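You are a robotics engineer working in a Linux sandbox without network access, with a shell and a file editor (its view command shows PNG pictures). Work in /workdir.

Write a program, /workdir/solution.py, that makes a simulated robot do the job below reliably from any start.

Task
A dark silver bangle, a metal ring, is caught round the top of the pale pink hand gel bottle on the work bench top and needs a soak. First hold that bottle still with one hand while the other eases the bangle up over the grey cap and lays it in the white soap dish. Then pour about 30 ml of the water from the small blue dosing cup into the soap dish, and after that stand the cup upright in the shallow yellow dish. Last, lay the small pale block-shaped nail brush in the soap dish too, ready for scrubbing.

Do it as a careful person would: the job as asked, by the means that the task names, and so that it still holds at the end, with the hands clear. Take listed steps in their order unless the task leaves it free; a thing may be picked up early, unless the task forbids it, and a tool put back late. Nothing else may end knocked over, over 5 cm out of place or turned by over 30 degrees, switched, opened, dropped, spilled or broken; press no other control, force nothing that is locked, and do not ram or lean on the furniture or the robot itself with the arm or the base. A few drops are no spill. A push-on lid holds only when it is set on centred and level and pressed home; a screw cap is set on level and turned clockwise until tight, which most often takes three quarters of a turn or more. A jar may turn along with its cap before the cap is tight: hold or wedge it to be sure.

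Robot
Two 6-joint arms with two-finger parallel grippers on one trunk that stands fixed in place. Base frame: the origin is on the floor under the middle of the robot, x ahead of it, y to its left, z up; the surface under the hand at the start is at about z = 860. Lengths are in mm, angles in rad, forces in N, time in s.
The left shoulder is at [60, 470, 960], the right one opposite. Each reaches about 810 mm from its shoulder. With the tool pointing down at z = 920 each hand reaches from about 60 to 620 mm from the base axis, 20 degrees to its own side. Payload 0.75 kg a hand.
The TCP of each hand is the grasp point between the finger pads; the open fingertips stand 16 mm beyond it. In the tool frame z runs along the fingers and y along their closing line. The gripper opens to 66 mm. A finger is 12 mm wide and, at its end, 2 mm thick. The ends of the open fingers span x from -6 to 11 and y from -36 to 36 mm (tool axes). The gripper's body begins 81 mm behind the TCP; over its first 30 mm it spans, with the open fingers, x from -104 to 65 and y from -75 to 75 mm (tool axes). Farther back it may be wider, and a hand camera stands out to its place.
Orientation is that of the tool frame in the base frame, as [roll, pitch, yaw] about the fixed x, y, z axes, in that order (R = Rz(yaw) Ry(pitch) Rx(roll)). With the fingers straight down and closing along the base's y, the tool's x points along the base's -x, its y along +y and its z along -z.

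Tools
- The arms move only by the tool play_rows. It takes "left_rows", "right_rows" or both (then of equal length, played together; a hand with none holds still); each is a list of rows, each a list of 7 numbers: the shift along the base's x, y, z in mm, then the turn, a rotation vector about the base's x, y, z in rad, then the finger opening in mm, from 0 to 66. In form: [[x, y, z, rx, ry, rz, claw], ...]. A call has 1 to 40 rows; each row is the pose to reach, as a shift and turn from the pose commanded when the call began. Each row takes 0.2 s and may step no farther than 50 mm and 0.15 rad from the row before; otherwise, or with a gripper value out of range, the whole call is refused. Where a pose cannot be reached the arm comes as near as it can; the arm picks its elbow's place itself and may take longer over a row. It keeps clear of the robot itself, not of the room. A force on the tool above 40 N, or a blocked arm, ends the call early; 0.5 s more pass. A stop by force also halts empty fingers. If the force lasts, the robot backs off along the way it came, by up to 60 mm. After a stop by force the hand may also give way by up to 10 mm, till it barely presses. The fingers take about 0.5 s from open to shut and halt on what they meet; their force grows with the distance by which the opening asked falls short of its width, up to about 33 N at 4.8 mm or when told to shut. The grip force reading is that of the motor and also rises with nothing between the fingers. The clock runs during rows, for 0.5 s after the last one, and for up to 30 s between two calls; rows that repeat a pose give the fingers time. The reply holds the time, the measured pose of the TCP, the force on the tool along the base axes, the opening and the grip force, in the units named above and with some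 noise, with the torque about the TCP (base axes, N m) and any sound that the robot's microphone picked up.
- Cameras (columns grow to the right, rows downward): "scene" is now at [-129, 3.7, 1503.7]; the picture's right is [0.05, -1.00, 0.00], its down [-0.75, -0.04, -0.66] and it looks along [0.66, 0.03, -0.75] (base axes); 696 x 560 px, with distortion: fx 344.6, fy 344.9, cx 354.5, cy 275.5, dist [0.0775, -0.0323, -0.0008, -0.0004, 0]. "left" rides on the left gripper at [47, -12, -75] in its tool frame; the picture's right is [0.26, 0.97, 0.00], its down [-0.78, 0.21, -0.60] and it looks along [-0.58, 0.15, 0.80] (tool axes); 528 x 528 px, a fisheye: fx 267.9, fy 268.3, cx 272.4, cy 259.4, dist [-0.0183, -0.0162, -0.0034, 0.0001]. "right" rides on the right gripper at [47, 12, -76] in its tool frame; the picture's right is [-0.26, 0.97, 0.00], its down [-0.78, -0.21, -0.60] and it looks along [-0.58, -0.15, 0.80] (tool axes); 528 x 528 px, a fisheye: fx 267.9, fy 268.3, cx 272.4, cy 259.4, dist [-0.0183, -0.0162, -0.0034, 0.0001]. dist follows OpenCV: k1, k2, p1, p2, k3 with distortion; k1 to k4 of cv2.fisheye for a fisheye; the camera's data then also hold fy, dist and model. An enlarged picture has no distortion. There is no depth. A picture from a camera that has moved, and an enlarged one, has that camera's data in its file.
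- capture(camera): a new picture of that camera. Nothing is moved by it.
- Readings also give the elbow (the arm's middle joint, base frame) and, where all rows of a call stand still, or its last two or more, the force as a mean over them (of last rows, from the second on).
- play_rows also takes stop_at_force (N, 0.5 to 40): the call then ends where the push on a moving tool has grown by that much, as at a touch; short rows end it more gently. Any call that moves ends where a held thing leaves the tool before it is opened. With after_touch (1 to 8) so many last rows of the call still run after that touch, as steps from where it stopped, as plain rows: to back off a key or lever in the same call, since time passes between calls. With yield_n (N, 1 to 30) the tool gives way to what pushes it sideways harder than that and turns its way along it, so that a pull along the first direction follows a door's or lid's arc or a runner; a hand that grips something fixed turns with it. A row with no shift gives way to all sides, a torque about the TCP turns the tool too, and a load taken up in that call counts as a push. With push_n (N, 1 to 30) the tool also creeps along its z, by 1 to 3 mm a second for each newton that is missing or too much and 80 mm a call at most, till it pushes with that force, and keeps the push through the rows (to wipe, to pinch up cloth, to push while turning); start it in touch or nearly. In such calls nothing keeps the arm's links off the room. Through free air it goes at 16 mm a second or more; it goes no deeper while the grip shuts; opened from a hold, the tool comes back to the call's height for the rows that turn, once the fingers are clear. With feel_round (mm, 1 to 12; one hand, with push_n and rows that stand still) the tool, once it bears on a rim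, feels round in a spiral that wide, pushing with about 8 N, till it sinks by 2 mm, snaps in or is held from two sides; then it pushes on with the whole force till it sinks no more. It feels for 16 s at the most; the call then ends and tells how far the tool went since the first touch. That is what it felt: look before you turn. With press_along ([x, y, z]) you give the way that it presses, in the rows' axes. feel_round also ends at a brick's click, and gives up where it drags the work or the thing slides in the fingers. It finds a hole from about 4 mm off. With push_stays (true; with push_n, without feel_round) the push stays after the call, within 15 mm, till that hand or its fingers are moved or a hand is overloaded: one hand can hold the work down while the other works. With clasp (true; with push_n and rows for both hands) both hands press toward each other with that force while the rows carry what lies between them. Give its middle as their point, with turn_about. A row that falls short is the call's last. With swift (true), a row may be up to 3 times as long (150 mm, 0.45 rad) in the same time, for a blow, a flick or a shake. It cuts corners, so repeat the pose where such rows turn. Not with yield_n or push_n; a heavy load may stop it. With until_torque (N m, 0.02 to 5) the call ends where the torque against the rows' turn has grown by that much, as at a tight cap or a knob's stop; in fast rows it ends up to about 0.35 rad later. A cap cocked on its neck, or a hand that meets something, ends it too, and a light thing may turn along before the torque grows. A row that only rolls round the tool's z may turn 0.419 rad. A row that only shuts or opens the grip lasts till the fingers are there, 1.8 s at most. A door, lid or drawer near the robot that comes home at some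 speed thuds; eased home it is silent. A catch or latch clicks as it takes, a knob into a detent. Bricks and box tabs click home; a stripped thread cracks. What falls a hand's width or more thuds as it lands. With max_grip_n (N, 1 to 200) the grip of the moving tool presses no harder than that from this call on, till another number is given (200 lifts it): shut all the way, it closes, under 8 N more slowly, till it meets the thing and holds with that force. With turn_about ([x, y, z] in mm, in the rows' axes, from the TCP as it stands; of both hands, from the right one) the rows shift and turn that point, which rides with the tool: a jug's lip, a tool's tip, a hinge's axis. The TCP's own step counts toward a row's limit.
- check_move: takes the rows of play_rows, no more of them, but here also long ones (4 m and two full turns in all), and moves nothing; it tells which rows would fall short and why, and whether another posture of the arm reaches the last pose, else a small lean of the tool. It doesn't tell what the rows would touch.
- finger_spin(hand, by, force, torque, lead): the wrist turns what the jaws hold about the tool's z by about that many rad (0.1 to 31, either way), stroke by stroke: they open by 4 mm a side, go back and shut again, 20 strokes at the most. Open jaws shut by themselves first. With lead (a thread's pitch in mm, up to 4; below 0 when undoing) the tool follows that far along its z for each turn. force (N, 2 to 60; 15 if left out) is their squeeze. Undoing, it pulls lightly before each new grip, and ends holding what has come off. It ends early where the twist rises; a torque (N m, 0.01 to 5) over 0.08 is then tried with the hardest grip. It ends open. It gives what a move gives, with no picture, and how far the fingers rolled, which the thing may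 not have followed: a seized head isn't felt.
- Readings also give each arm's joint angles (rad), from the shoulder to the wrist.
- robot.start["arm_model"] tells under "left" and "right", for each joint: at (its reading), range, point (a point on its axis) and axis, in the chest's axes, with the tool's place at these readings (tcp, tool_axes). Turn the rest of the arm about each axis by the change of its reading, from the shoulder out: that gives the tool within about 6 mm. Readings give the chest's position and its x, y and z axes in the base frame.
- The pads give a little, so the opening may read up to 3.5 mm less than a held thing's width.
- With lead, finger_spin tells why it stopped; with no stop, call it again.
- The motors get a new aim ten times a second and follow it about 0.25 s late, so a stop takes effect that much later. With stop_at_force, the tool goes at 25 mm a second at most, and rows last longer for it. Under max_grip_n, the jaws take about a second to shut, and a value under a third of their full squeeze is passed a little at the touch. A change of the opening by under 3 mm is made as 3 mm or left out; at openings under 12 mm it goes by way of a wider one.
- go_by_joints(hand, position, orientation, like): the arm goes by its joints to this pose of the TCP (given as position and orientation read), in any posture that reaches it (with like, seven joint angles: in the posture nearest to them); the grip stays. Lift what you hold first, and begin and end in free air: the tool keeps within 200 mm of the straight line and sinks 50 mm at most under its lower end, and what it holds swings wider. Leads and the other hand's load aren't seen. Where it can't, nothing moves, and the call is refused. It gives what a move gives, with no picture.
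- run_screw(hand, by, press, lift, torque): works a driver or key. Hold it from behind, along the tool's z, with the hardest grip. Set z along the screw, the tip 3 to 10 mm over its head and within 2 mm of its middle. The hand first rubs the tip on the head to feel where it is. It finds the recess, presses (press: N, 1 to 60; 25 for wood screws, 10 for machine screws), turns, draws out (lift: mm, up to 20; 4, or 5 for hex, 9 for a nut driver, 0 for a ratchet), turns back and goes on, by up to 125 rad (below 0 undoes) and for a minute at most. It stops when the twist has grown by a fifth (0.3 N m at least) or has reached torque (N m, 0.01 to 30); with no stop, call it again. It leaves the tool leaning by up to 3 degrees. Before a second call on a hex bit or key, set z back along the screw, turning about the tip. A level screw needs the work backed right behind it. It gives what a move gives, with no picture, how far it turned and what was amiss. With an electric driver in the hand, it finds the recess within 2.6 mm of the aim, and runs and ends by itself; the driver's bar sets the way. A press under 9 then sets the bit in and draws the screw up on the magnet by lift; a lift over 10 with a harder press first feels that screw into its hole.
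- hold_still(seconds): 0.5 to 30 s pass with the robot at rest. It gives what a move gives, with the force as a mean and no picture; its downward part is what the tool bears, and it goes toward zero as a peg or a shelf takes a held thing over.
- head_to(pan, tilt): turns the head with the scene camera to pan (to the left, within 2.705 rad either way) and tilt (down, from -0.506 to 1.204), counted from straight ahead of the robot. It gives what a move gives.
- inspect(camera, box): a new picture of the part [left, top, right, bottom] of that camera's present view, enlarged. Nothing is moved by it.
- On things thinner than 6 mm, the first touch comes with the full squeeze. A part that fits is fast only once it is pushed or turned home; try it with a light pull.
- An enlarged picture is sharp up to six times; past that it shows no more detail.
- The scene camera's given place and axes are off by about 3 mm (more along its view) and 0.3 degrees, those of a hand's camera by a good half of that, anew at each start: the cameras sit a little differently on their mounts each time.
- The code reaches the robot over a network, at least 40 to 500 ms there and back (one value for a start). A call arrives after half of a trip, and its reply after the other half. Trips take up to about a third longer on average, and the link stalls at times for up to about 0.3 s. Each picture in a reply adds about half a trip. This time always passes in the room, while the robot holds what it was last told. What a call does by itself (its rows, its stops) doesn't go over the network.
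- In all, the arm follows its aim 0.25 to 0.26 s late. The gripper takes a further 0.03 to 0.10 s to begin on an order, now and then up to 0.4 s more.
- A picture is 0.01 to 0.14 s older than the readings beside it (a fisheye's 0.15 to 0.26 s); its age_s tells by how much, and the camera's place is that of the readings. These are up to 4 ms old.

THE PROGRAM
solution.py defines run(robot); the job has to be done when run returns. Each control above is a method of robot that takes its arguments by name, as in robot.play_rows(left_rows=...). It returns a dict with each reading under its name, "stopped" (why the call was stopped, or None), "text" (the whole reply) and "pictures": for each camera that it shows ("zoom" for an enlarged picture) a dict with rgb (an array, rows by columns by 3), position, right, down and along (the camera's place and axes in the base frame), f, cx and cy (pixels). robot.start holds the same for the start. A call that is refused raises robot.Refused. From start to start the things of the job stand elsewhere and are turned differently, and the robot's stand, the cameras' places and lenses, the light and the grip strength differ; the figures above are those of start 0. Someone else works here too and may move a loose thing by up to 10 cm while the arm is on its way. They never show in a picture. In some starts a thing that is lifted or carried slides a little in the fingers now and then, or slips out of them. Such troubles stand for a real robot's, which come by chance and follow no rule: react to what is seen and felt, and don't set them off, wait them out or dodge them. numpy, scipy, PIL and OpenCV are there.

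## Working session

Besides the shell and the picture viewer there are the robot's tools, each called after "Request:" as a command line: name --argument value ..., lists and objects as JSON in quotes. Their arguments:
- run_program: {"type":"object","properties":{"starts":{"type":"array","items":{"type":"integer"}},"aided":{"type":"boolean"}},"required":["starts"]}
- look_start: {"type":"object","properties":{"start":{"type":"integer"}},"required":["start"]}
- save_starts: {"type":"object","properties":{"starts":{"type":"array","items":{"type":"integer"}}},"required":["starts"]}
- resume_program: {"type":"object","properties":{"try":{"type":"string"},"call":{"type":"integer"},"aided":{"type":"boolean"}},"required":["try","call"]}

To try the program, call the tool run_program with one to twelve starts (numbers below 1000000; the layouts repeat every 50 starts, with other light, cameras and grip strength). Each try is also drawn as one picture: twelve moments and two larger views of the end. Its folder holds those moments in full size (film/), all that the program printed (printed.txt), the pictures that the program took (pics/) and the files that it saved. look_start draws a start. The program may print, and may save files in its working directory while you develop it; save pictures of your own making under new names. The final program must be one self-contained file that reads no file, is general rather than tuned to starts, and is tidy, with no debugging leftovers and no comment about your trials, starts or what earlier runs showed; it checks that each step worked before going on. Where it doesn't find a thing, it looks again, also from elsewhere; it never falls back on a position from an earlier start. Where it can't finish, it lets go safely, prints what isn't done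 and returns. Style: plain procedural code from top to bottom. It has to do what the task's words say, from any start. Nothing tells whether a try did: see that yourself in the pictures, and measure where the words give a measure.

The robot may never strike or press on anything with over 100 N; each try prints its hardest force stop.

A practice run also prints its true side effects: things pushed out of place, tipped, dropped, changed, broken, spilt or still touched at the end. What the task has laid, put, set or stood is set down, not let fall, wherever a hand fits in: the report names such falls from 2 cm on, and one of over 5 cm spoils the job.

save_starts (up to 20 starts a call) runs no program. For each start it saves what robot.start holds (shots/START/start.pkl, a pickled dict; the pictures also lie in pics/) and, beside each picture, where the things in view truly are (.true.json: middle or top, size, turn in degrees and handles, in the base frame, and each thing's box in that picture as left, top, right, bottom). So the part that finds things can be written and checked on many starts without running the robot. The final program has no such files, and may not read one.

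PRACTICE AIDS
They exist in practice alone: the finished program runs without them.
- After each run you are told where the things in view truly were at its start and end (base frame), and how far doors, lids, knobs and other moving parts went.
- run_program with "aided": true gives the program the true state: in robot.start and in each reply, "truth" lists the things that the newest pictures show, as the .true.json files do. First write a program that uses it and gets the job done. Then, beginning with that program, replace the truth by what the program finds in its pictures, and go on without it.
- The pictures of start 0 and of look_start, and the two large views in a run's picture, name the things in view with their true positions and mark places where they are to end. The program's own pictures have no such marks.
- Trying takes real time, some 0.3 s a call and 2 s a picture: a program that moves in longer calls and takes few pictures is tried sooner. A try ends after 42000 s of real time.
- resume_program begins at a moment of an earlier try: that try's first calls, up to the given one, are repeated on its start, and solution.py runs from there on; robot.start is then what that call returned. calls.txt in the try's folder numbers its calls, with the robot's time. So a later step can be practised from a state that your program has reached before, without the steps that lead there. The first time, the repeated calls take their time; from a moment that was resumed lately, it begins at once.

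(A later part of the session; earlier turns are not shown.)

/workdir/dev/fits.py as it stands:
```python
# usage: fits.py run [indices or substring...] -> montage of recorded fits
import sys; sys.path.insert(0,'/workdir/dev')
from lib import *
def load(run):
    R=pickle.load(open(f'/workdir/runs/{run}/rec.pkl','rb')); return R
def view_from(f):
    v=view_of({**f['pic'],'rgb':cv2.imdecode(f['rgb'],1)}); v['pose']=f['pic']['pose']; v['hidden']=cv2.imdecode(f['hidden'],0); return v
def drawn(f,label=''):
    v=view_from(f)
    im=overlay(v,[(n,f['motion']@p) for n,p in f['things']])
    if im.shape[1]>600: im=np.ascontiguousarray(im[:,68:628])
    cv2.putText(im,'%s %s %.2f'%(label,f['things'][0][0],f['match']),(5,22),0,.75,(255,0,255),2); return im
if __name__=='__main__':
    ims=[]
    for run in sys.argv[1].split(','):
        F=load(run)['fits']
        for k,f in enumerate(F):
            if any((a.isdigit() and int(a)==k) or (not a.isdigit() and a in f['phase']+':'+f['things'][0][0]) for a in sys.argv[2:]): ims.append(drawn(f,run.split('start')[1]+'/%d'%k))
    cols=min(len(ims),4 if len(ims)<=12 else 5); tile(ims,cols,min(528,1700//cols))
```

```bash
cd /workdir; grep -E 'pour_water|WATER|PRINT|TEXT' runs/021_start410/log.txt | grep -v -E 'lookout|rise|survey' | cut -c1-190 | sed -n '1,75p'; grep -h WATER runs/021_start410/log.txt | awk '{printf "%s ", $4}'
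```

```text
  0.0 #0 PRINT INJECT ('drop', 'brush', 'lay_in_soap_dish/travel', 0.6)
 96.2 #52 FIT 36 pour_water/measure_standing_water cup match 0.80 d [0. 0. 0.] rot [ 0. -0. -0.] search 0
 96.2 #52 WATER 44.4 tilt 0.0
 96.2 #52 plan pour_water/take_cup l cost 0.2 az -40 lean 51 reach 345
108.8 #53 move pour_water/take_cup/travel l to [444.  363.1 200. ] miss(tool) [ 4.7 -0.5  3.3] 1.0deg w 65.8 F [-0.4  0.1  7.3]
108.8 #54 FIT 37 pour_water/take_cup/look cup match 0.75 d [ 4.7 -0.8 -5.9] rot [ 1.5 -1.4  0. ] search 31
112.7 #55 move pour_water/take_cup l to [468.6 345.9  85.2] miss(tool) [-0.1 -1.  -0.3] 0.5deg w 65.8 F [1.2 1.6 5.9]
112.7 #56 FIT 38 pour_water/take_cup/look cup match 0.75 d [ 2.8 -2.6 -1.3] rot [ 0.9 -0.8 -0. ] search 22
115.5 #57 move pour_water/take_cup l to [485.6 331.8  67.3] miss(tool) [ 0.4 -1.   0.6] 0.2deg w 65.8 F [-11.2   3.    3.1]
115.5 #58 FIT 39 pour_water/take_cup/look cup match 0.77 d [-0.2 -0.1  0.2] rot [ 0.8 -0.5  0. ] search 18
118.8 #59 move pour_water/take_cup l to [513.5 308.8  38. ] miss(tool) [ 1.1  0.1 -0.3] 0.5deg w 65.8 F [-11.6   4.4   4.6]
120.7 #60 CLAW pour_water/take_cup/take/grip l 0.0 12 -> 46.2 grip 12.2
123.1 #61 move pour_water/take_cup l to [514.4 308.7  67.5] miss(tool) [ 2.3 -1.2  1.6] 0.7deg w 46.8 F [ 0.4 -1.9 -7.4]
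123.1 #62 HOLD 40 pour_water/take_cup cup matches 0.30>0.74 d [10.7  0.3  4.7] rot [  1.  -13.5   1.2] w 46.8
123.1 #62 plan pour_water/pour/pouring l cost 1.7 az -35 lean 29 reach 531
130.9 #64 move pour_water/pour/travel l to [464.8  76.6 200. ] miss(tool) [ 0.6 -0.7  2.6] 1.0deg w 46.8 F [-13.8  16.4  -9.7]
130.9 #65 HOLD 41 pour_water/pour/look cup matches 0.81>0.84 kept w 46.8
130.9 #65 FIT 42 pour_water/pour/look soap dish match 0.93 d [-4.   4.1  5.6] rot [-4.   1.8 -5.9] search 26
134.8 #66 move pour_water/pour l to [488.6  58.2 108.4] miss(tool) [3.1 0.7 0.4] 0.3deg w 46.8 F [ 0.7 -2.3  6.4]
134.8 #67 HOLD 43 pour_water/pour/look cup matches 0.78>0.80 kept w 46.8
134.8 #67 FIT 44 pour_water/pour/look soap dish match 0.98 d [-0.9  0.  -0.9] rot [-2.3  0.4 -3.7] search 19
134.8 #67 plan pour_water/pour/pouring l cost 0.1 az -35 lean 29 reach 531
141.0 #68 move pour_water/pour l to [488.1  60.  106.9] miss(tool) [ 2.1 -2.2  2.6] 2.4deg w 46.8 F [-15.6  13.9  -3.7]
147.2 #69 move pour_water/pour l to [487.8  60.7 105. ] miss(tool) [-1.6  1.  -1. ] 1.7deg w 46.8 F [-3.9  2.6 -7.5]
150.8 #70 move pour_water/pour l to [487.4  59.6 106.5] miss(tool) [ 2.4  1.5 -1.3] 0.7deg w 46.8 F [  9.2 -10.3  -1.9]
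156.4 #71 move pour_water/pour l to [488.1  60.  106.9] miss(tool) [ 0.1 -0.6  0.4] 0.9deg w 46.8 F [ 15.8 -14.6  -0.7]
156.4 #71 move pour_water/pour l to [488.1  60.  106.9] miss(tool) [ 0.1 -0.6  0.4] 0.9deg w 46.8 F [ 15.8 -14.6  -0.7]
156.4 #71 move pour_water/pour l to [488.1  60.  106.9] miss(tool) [ 0.1 -0.6  0.4] 0.9deg w 46.8 F [ 15.8 -14.6  -0.7]
160.5 #72 move pour_water/pour l to [488.2  60.2 106.6] miss(tool) [-0.5  1.9 -5.6] 2.6deg w 46.8 F [-4.6  6.3 -6.7]
164.7 #73 move pour_water/pour l to [488.1  60.  106.9] miss(tool) [-4.2  0.4 -6.1] 1.6deg w 46.8 F [ 7.3 -7.1  2.5]
164.7 #73 move pour_water/pour l to [488.1  60.  106.9] miss(tool) [-4.2  0.4 -6.1] 1.6deg w 46.8 F [ 7.3 -7.1  2.5]
166.8 #74 plan pour_water/measure_held_water l cost 0.0 az -66 lean 48 reach 546
172.3 #75 move pour_water/measure_held_water/travel l to [290. 150. 200.] miss(tool) [-4.8  0.8 -6.9] 1.7deg w 46.8 F [  8.7 -10.5   2.4]
172.3 #77 FIT 45 pour_water/measure_held_water cup match 0.90 d [-6.3  2.3  4.5] rot [0.1 0.7 1.2] search 27
172.3 #77 WATER 19.6 tilt 19.3
172.3 #77 plan pour_water/pour/pouring l cost 1.9 az -65 lean 29 reach 534
179.2 #78 move pour_water/pour/travel l to [452.9  65.4 200. ] miss(tool) [2.  0.2 7.4] 0.7deg w 45.4 F [-15.   12.9  -7.8]
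179.2 #79 HOLD 46 pour_water/pour/look cup matches 0.39>0.79 d [ 0.   0.6 -4.5] rot [-1.2 -1.5 -0. ] w 45.4
179.2 #79 FIT 47 pour_water/pour/look soap dish match 0.89 d [0.5 2.8 2.8] rot [-1.4  2.9 -4.3] search 32
183.8 #80 move pour_water/pour l to [468.   39.4 108.4] miss(tool) [ 3.1 -1.5  0.2] 0.7deg w 45.4 F [ 2.5 -1.8  6.2]
183.8 #81 HOLD 48 pour_water/pour/look cup matches 0.77>0.76 kept w 45.4
183.8 #81 FIT 49 pour_water/pour/look soap dish match 0.87 d [-2.6 -1.6 -1.4] rot [-0.2  1.  -3.8] search 20
183.8 #81 plan pour_water/pour/pouring l cost 0.2 az -65 lean 28 reach 540
187.3 #82 move pour_water/pour/settle l to [470.1  37.7 104. ] miss(tool) [-1.4  0.7  0.2] 0.6deg w 45.4 F [-16.3  14.4  -4.3]
194.4 #83 move pour_water/pour l to [471.2  36.8 104.5] miss(tool) [ 0.5 -0.   0.6] 3.3deg w 45.4 F [-13.8  12.9  -3.2]
200.6 #84 move pour_water/pour l to [471.2  36.8 104.5] miss(tool) [-1.4 -0.7  0.3] 0.8deg w 44.5 F [ 7.2 -8.8 -3.2]
204.6 #85 move pour_water/pour l to [471.7  37.3 104.2] miss(tool) [ 0.2 -2.2 -7.9] 2.1deg w 44.5 F [-8.2  6.3 -7. ]
208.8 #86 move pour_water/pour l to [471.2  36.8 104.5] miss(tool) [-2.6 -0.6 -3.4] 1.5deg w 44.5 F [-15.9  13.8  -4.7]
208.8 #86 move pour_water/pour l to [471.2  36.8 104.5] miss(tool) [-2.6 -0.6 -3.4] 1.5deg w 44.5 F [-15.9  13.8  -4.7]
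211.0 #87 plan pour_water/measure_held_water l cost 0.1 az -65 lean 47 reach 557
214.7 #88 move pour_water/measure_held_water/travel l to [290. 150. 200.] miss(tool) [-5.   0.9 -7.9] 0.7deg w 44.5 F [11.1 -9.   4.7]
214.7 #90 FIT 50 pour_water/measure_held_water cup match 0.85 d [-6.4  6.8  5.8] rot [-5.   1.6 -0.7] search 27
214.7 #90 WATER 19.8 tilt 22.0
214.7 #90 plan pour_water/pour/pouring l cost 1.9 az -65 lean 28 reach 540
221.7 #91 move pour_water/pour/travel l to [454.8  63.6 200. ] miss(tool) [1.5 2.5 7.5] 0.5deg w 44.5 F [-15.   12.7  -7.9]
221.7 #92 HOLD 51 pour_water/pour/look cup matches 0.46>0.78 d [ 0.6 -0.3 -2.2] rot [-1.6 -3.4 -3.3] w 44.5
221.7 #92 FIT 52 pour_water/pour/look soap dish match 0.86 d [1.9 2.  2.7] rot [-0.4  3.1 -3.4] search 32
226.2 #93 move pour_water/pour l to [469.9  37.7 104. ] miss(tool) [ 4.  -2.6  0. ] 0.5deg w 44.5 F [ 2.5 -0.9  5.7]
226.2 #94 HOLD 53 pour_water/pour/look cup matches 0.79>0.80 kept w 44.5
226.2 #94 FIT 54 pour_water/pour/look soap dish match 0.90 d [-3.5 -1.9 -1.3] rot [ 1.3  2.1 -5.3] search 20
226.2 #94 plan pour_water/pour/pouring l cost 0.2 az -55 lean 24 reach 549
230.6 #95 move pour_water/pour/settle l to [475.5  39.  101.1] miss(tool) [-1.4  0.9  0.9] 0.5deg w 44.5 F [-17.7  16.8  -6. ]
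235.5 #96 move pour_water/pour l to [477.2  38.1 100.9] miss(tool) [ 0.3 -0.7  0.4] 2.6deg w 44.5 F [-16.7  16.6  -5.8]
240.1 #97 move pour_water/pour l to [477.2  38.1 100.9] miss(tool) [-1.2  0.2  1.7] 2.6deg w 44.5 F [ 17.9 -16.    1.6]
240.1 #97 move pour_water/pour l to [477.2  38.1 100.9] miss(tool) [-1.2  0.2  1.7] 2.6deg w 44.5 F [ 17.9 -16.    1.6]
243.3 #98 move pour_water/pour l to [477.2  38.1 100.9] miss(tool) [ 0.4  0.5 -0.3] 0.4deg w 44.5 F [ 18.  -16.8   1.7]
247.3 #99 move pour_water/pour l to [476.9  38.  101. ] miss(tool) [ -2.1  -5.7 -15.1] 2.0deg w 44.5 F [-12.9  11.4  -7.1]
251.4 #100 move pour_water/pour l to [477.2  38.1 100.9] miss(tool) [ 6.4 -0.2 14.9] 2.2deg w 44.5 F [11.1 -9.9  3.5]
251.4 #100 move pour_water/pour l to [477.2  38.1 100.9] miss(tool) [ 6.4 -0.2 14.9] 2.2deg w 44.5 F [11.1 -9.9  3.5]
254.0 #101 plan pour_water/measure_held_water l cost 0.0 az -63 lean 44 reach 552
258.1 #102 move pour_water/measure_held_water/travel l to [290. 150. 200.] miss(tool) [-4.6 -0.  -7.8] 1.1deg w 44.2 F [10.7 -7.3  4.4]
258.1 #104 FIT 55 pour_water/measure_held_water cup match 0.84 d [-4.8  5.3  8. ] rot [-4.3  2.2  0.5] search 27
258.1 #104 WATER 19.7 tilt 20.6
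258.1 #104 PRINT Setback: too little water has come out of the cup
266.5 #106 plan pour_water/pour/pouring l cost 2.8 az -15 lean 24 reach 555
44.4 19.6 19.8 19.7 19.8 19.9 68.8 0.0 
```

View /workdir/runs/021_start410/film.png

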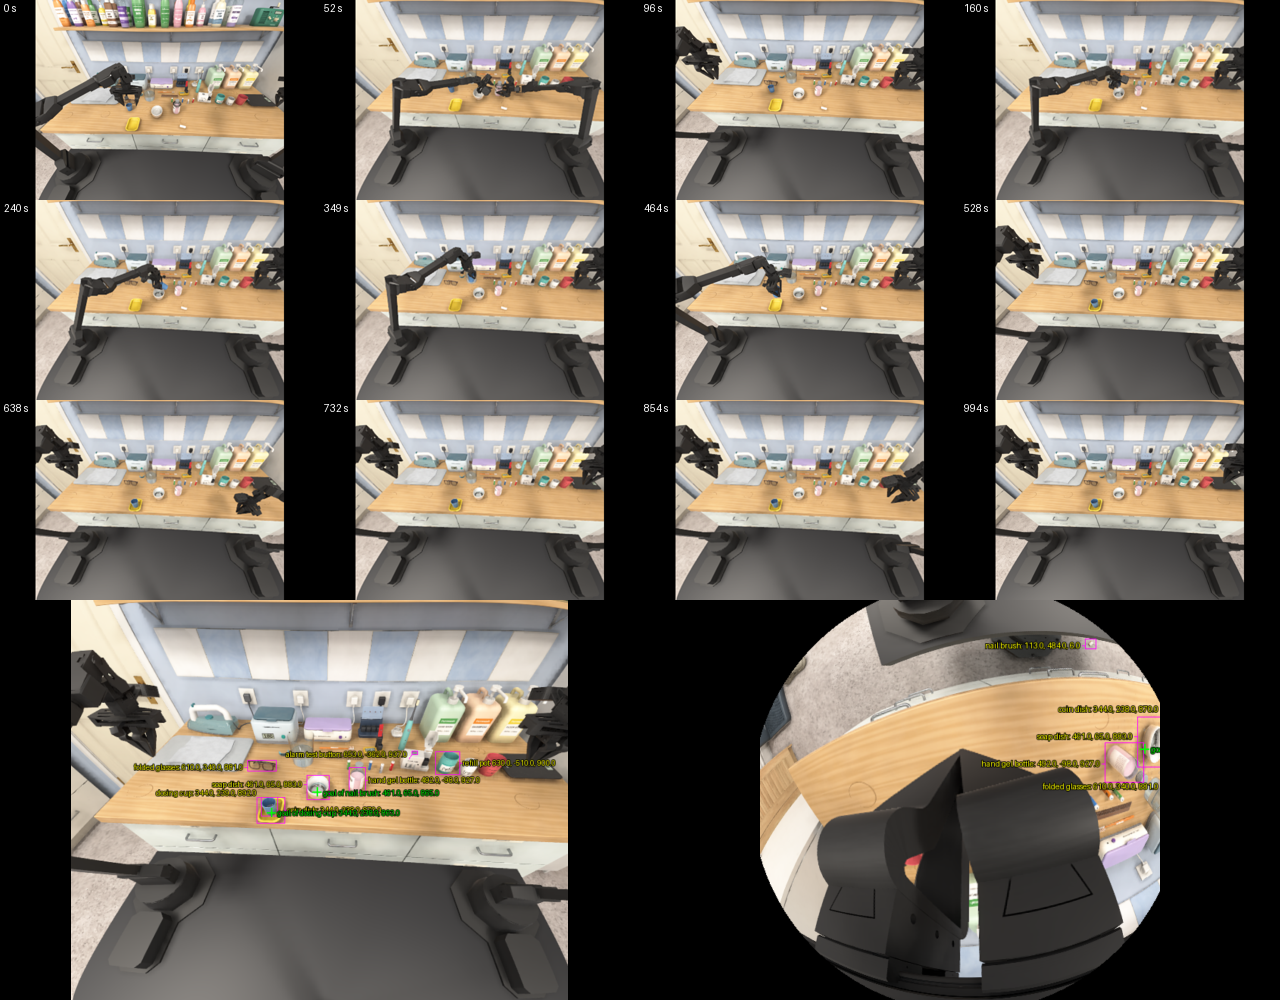

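```bash
cd /workdir; export OMP_NUM_THREADS=1 OPENBLAS_NUM_THREADS=1; ls runs/021_start410; grep -E 'HOLD|WATER|plan pour_water/pour/pouring|PRINT|TEXT' runs/021_start410/log.txt | cut -c1-150 | sed -n '25,70p'; grep -h -E 'HOLD.*take_cup|CLAW pour_water/take_cup' runs/02[01]*/log.txt | cut -c1-150 | awk '/CLAW/{w=$(NF-2)} /HOLD/{print w, $0}' | cut -d' ' -f1,7-
```

```text
calls.txt
film
film.png
log.txt
pics
printed.txt
rec.pkl
solution.py
278.2 #110 plan pour_water/pour/pouring l cost 1.0 az -15 lean 22 reach 562
311.6 #120 WATER 19.8 tilt 18.2
311.6 #120 plan pour_water/pour/pouring l cost 2.6 az -55 lean 26 reach 545
318.6 #122 HOLD 65 pour_water/pour/look cup matches 0.79>0.80 kept w 44.2
323.5 #124 HOLD 67 pour_water/pour/look cup matches 0.80>0.81 kept w 44.2
323.5 #124 plan pour_water/pour/pouring l cost 0.5 az -55 lean 26 reach 545
353.2 #133 WATER 19.9 tilt 21.9
353.2 #133 plan pour_water/pour/pouring l cost 2.6 az -55 lean 26 reach 545
360.2 #135 HOLD 70 pour_water/pour/look cup matches 0.26>0.80 d [-1.2  0.1 -6.6] rot [ 0.1 -8.6  1.2] w 42.6
365.3 #137 HOLD 72 pour_water/pour/look cup matches 0.82>0.83 kept w 42.6
365.3 #137 plan pour_water/pour/pouring l cost 1.7 az -55 lean 17 reach 571
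397.3 #147 WATER 68.8 tilt 22.2
397.3 #147 PRINT Setback: too little water has come out of the cup
406.1 #149 plan pour_water/pour/pouring l cost 3.9 az -25 lean 21 reach 560
412.1 #151 HOLD 79 pour_water/pour/look cup matches 0.21>0.81 d [ 0.4 -0.1 -5.7] rot [-0.1 -6.7 -0.4] w 41.2
417.9 #153 HOLD 81 pour_water/pour/look cup matches 0.55>0.80 d [ 0.5 -0.1 -2.2] rot [-0.  -2.   1.3] w 40.6
417.9 #153 plan pour_water/pour/pouring l cost 4.5 az -25 lean 13 reach 586
463.6 #165 WATER 0.0 tilt 1.8
468.1 #167 HOLD 84 stand_cup/look cup matches 0.80>0.79 kept w 40.6
473.3 #169 HOLD 86 stand_cup/look cup matches 0.79>0.79 kept w 40.6
514.5 #190 HOLD 100 lay_brush/take_brush brush matches 0.86>0.99 d [ 0.4 -0.6  1.3] rot [1.1 5.3 0. ] w 23.2
520.6 #193 TEXT heard: thud
521.4 #194 TEXT heard: thud, thud
524.0 #196 PRINT Setback: the brush has slipped out of the fingers
635.1 #222 PRINT Setback: the right hand has not got hold of the brush
746.2 #247 PRINT Setback: the right hand does not see the brush where it was
864.0 #274 PRINT Setback: the right hand has not got hold of the brush
987.8 #304 PRINT Setback: the right hand has not got hold of the brush
994.1 #306 PRINT Not done: laying the brush in the soap dish
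48.1 cup matches 0.47>0.77 d [-0.7  0.4  3.5] rot [0.1 1.7 0.4] w 47.9
47.2 cup matches 0.61>0.79 d [ 2.  -1.1 -1.4] rot [-0.2  1.8 -0.3] w 47.2
47.4 cup matches 0.19>0.65 d [8.1 0.8 4. ] rot [ 0.1 -3.4  0.3] w 48.3
46.9 cup matches 0.76>0.83 kept w 46.9
47.6 cup matches 0.78>0.82 kept w 47.6
46.9 cup matches 0.59>0.69 d [-0.2  1.1  2.4] rot [1.3 1.9 1.6] w 46.9
47.7 cup matches 0.29>0.79 d [0. 4. 2.] rot [1.  2.1 1.3] w 47.7
46.6 cup matches 0.51>0.84 d [ 0.9  1.1 -1.2] rot [-1.4  0.7 -0.2] w 46.6
47.1 cup matches 0.65>0.75 d [1.7 0.1 0.5] rot [-0.8  1.2 -0.3] w 47.1
47.3 cup matches 0.46>0.82 d [-0.9 -1.4  1.3] rot [-0.4  1.  -0.4] w 47.3
47.7 cup matches 0.38>0.82 d [0.1 2.3 3.1] rot [4.9 2.2 3.2] w 47.7
47.2 cup matches 0.32>0.80 d [ 3.2 -0.8 -0.3] rot [-1.5  1.  -0.8] w 47.0
46.4 cup matches 0.37>0.74 d [ 0.5  2.2 -1.2] rot [-1.5 -0.3 -1. ] w 46.4
46.8 cup matches 0.58>0.76 d [-0.3  1.9  0.4] rot [3.3 1.  2.4] w 46.8
47.2 cup matches 0.64>0.75 d [-0.9  1.2 -0.5] rot [1.3 0.5 1.8] w 46.8
47.0 cup matches 0.41>0.74 d [-1.6  0.8 -0.2] rot [-1.4  0.6 -1.5] w 47.0
46.7 cup matches 0.57>0.77 d [ 0.2  0.3 -1.5] rot [-0.7  1.3 -1.1] w 46.7
46.2 cup matches 0.30>0.74 d [10.7  0.3  4.7] rot [  1.  -13.5   1.2] w 46.8
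46.2 cup matches 0.20>0.79 d [ 9.7 -0.2  3. ] rot [-2.2 -0.4 -2.1] w 46.4
46.6 cup matches 0.45>0.75 d [-1.4  0.5  1. ] rot [ 1.2 -0.5  0.8] w 46.6
46.6 cup matches 0.76>0.76 kept w 46.6
46.5 cup matches 0.17>0.76 d [ 0.1  2.9 -1.4] rot [-2.5  1.3 -0.8] w 46.5
46.9 cup matches 0.34>0.86 d [-1.8  1.2 -1.8] rot [0.5 0.1 1.7] w 46.9
```

```bash
cd /workdir; export OMP_NUM_THREADS=1 OPENBLAS_NUM_THREADS=1; python dev/fits.py 021_start410 39 40 41 46 51 70 79 81; python - <<'EOF'
import sys; sys.path.insert(0,'/workdir/dev')
from fits import *
R=load('021_start410'); last=None
for t,c,tr in R['truth']:
    cup=[x for x in tr if x['name']=='dosing cup' and 'centre' in x]
    if cup and 90<t<470:
        s=(cup[0]['centre'],cup[0]['tilt'],cup[0]['yaw'])
        if s!=last: print(t,c,s)
        last=s
EOF
```

```text
91.6 42 ([509.0, 310.0, 888.0], 0, 44.0)
123.1 61 ([507.0, 310.0, 904.0], 12, 45.0)
126.8 63 ([510.0, 310.0, 1037.0], 11, 45.0)
130.9 64 ([453.0, 82.0, 1037.0], 10, 49.0)
134.8 66 ([474.0, 72.0, 950.0], 10, 48.0)
141.0 68 ([490.0, 81.0, 950.0], 33, -13.0)
147.2 69 ([500.0, 73.0, 959.0], 50, -59.0)
150.8 70 ([505.0, 67.0, 965.0], 57, -81.0)
156.4 71 ([504.0, 62.0, 965.0], 63, -101.0)
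160.5 72 ([493.0, 80.0, 962.0], 41, -25.0)
164.7 73 ([475.0, 71.0, 957.0], 10, 49.0)
166.8 74 ([457.0, 90.0, 1032.0], 11, 49.0)
172.3 75 ([289.0, 162.0, 1048.0], 19, -4.0)
179.2 78 ([443.0, 81.0, 1039.0], 7, 17.0)
183.8 80 ([458.0, 63.0, 955.0], 7, 16.0)
187.3 82 ([460.0, 57.0, 952.0], 8, 16.0)
194.4 83 ([455.0, 27.0, 965.0], 54, 144.0)
200.6 84 ([464.0, 26.0, 970.0], 58, 170.0)
204.6 85 ([446.0, 41.0, 969.0], 39, 87.0)
208.8 86 ([459.0, 57.0, 958.0], 5, 13.0)
211.0 87 ([442.0, 75.0, 1037.0], 6, 12.0)
214.7 88 ([287.0, 170.0, 1054.0], 22, -6.0)
221.7 91 ([446.0, 83.0, 1042.0], 5, 14.0)
226.2 93 ([459.0, 63.0, 954.0], 6, 13.0)
230.6 95 ([464.0, 59.0, 952.0], 9, 21.0)
235.5 96 ([455.0, 38.0, 959.0], 33, 95.0)
240.1 97 ([472.0, 26.0, 965.0], 52, 175.0)
243.3 98 ([472.0, 25.0, 967.0], 54, 175.0)
247.3 99 ([454.0, 39.0, 976.0], 37, 95.0)
251.4 100 ([464.0, 59.0, 937.0], 11, 20.0)
254.0 101 ([426.0, 97.0, 1057.0], 9, 19.0)
258.1 102 ([287.0, 172.0, 1057.0], 20, -10.0)
266.5 105 ([416.0, 432.0, 1104.0], 1, 58.0)
272.9 107 ([415.0, 95.0, 1048.0], 8, 61.0)
278.2 109 ([471.0, 75.0, 958.0], 8, 61.0)
281.7 111 ([471.0, 66.0, 953.0], 10, 62.0)
286.4 112 ([488.0, 78.0, 957.0], 29, -11.0)
291.0 113 ([505.0, 65.0, 965.0], 46, -86.0)
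294.2 114 ([506.0, 65.0, 961.0], 48, -86.0)
298.2 115 ([489.0, 79.0, 973.0], 33, -11.0)
302.4 116 ([472.0, 67.0, 945.0], 11, 63.0)
305.0 117 ([432.0, 105.0, 1051.0], 12, 63.0)
311.6 118 ([291.0, 169.0, 1134.0], 18, -9.0)
318.6 121 ([444.0, 78.0, 1043.0], 6, 22.0)
323.5 123 ([465.0, 59.0, 952.0], 6, 21.0)
330.6 125 ([456.0, 42.0, 955.0], 32, 95.0)
335.2 126 ([474.0, 28.0, 970.0], 49, 175.0)
338.4 127 ([471.0, 28.0, 966.0], 51, 176.0)
342.6 128 ([454.0, 41.0, 970.0], 35, 95.0)
346.6 129 ([465.0, 59.0, 950.0], 6, 21.0)
349.1 130 ([470.0, 116.0, 1047.0], 7, 21.0)
353.2 131 ([289.0, 171.0, 1140.0], 22, -9.0)
360.2 134 ([444.0, 82.0, 1050.0], 3, 21.0)
365.3 136 ([464.0, 63.0, 959.0], 3, 20.0)
369.7 138 ([465.0, 57.0, 951.0], 6, 20.0)
374.4 139 ([457.0, 39.0, 957.0], 21, 95.0)
379.0 140 ([473.0, 27.0, 963.0], 32, 172.0)
382.2 141 ([472.0, 25.0, 960.0], 35, 172.0)
386.2 142 ([456.0, 40.0, 977.0], 22, 94.0)
390.2 143 ([464.0, 59.0, 952.0], 3, 20.0)
393.3 144 ([397.0, 128.0, 1061.0], 3, 20.0)
397.3 145 ([288.0, 178.0, 1148.0], 23, -9.0)
406.1 148 ([413.0, 435.0, 1120.0], 3, 58.0)
406.1 149 ([413.0, 435.0, 1121.0], 3, 58.0)
412.1 150 ([456.0, 154.0, 1061.0], 4, 51.0)
417.9 152 ([480.0, 77.0, 957.0], 6, 50.0)
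422.3 154 ([471.0, 65.0, 949.0], 2, 53.0)
424.0 155 ([472.0, 67.0, 947.0], 2, 40.0)
429.3 156 ([481.0, 73.0, 951.0], 8, 6.0)
434.5 157 ([491.0, 74.0, 950.0], 14, -28.0)
439.8 158 ([500.0, 69.0, 954.0], 18, -62.0)
447.0 159 ([506.0, 60.0, 955.0], 23, -96.0)
451.0 160 ([491.0, 76.0, 966.0], 15, -21.0)
455.2 161 ([471.0, 65.0, 949.0], 2, 54.0)
458.1 162 ([374.0, 64.0, 1055.0], 3, 54.0)
463.6 163 ([289.0, 182.0, 1076.0], 3, -7.0)
468.1 166 ([352.0, 247.0, 1070.0], 2, 9.0)
```

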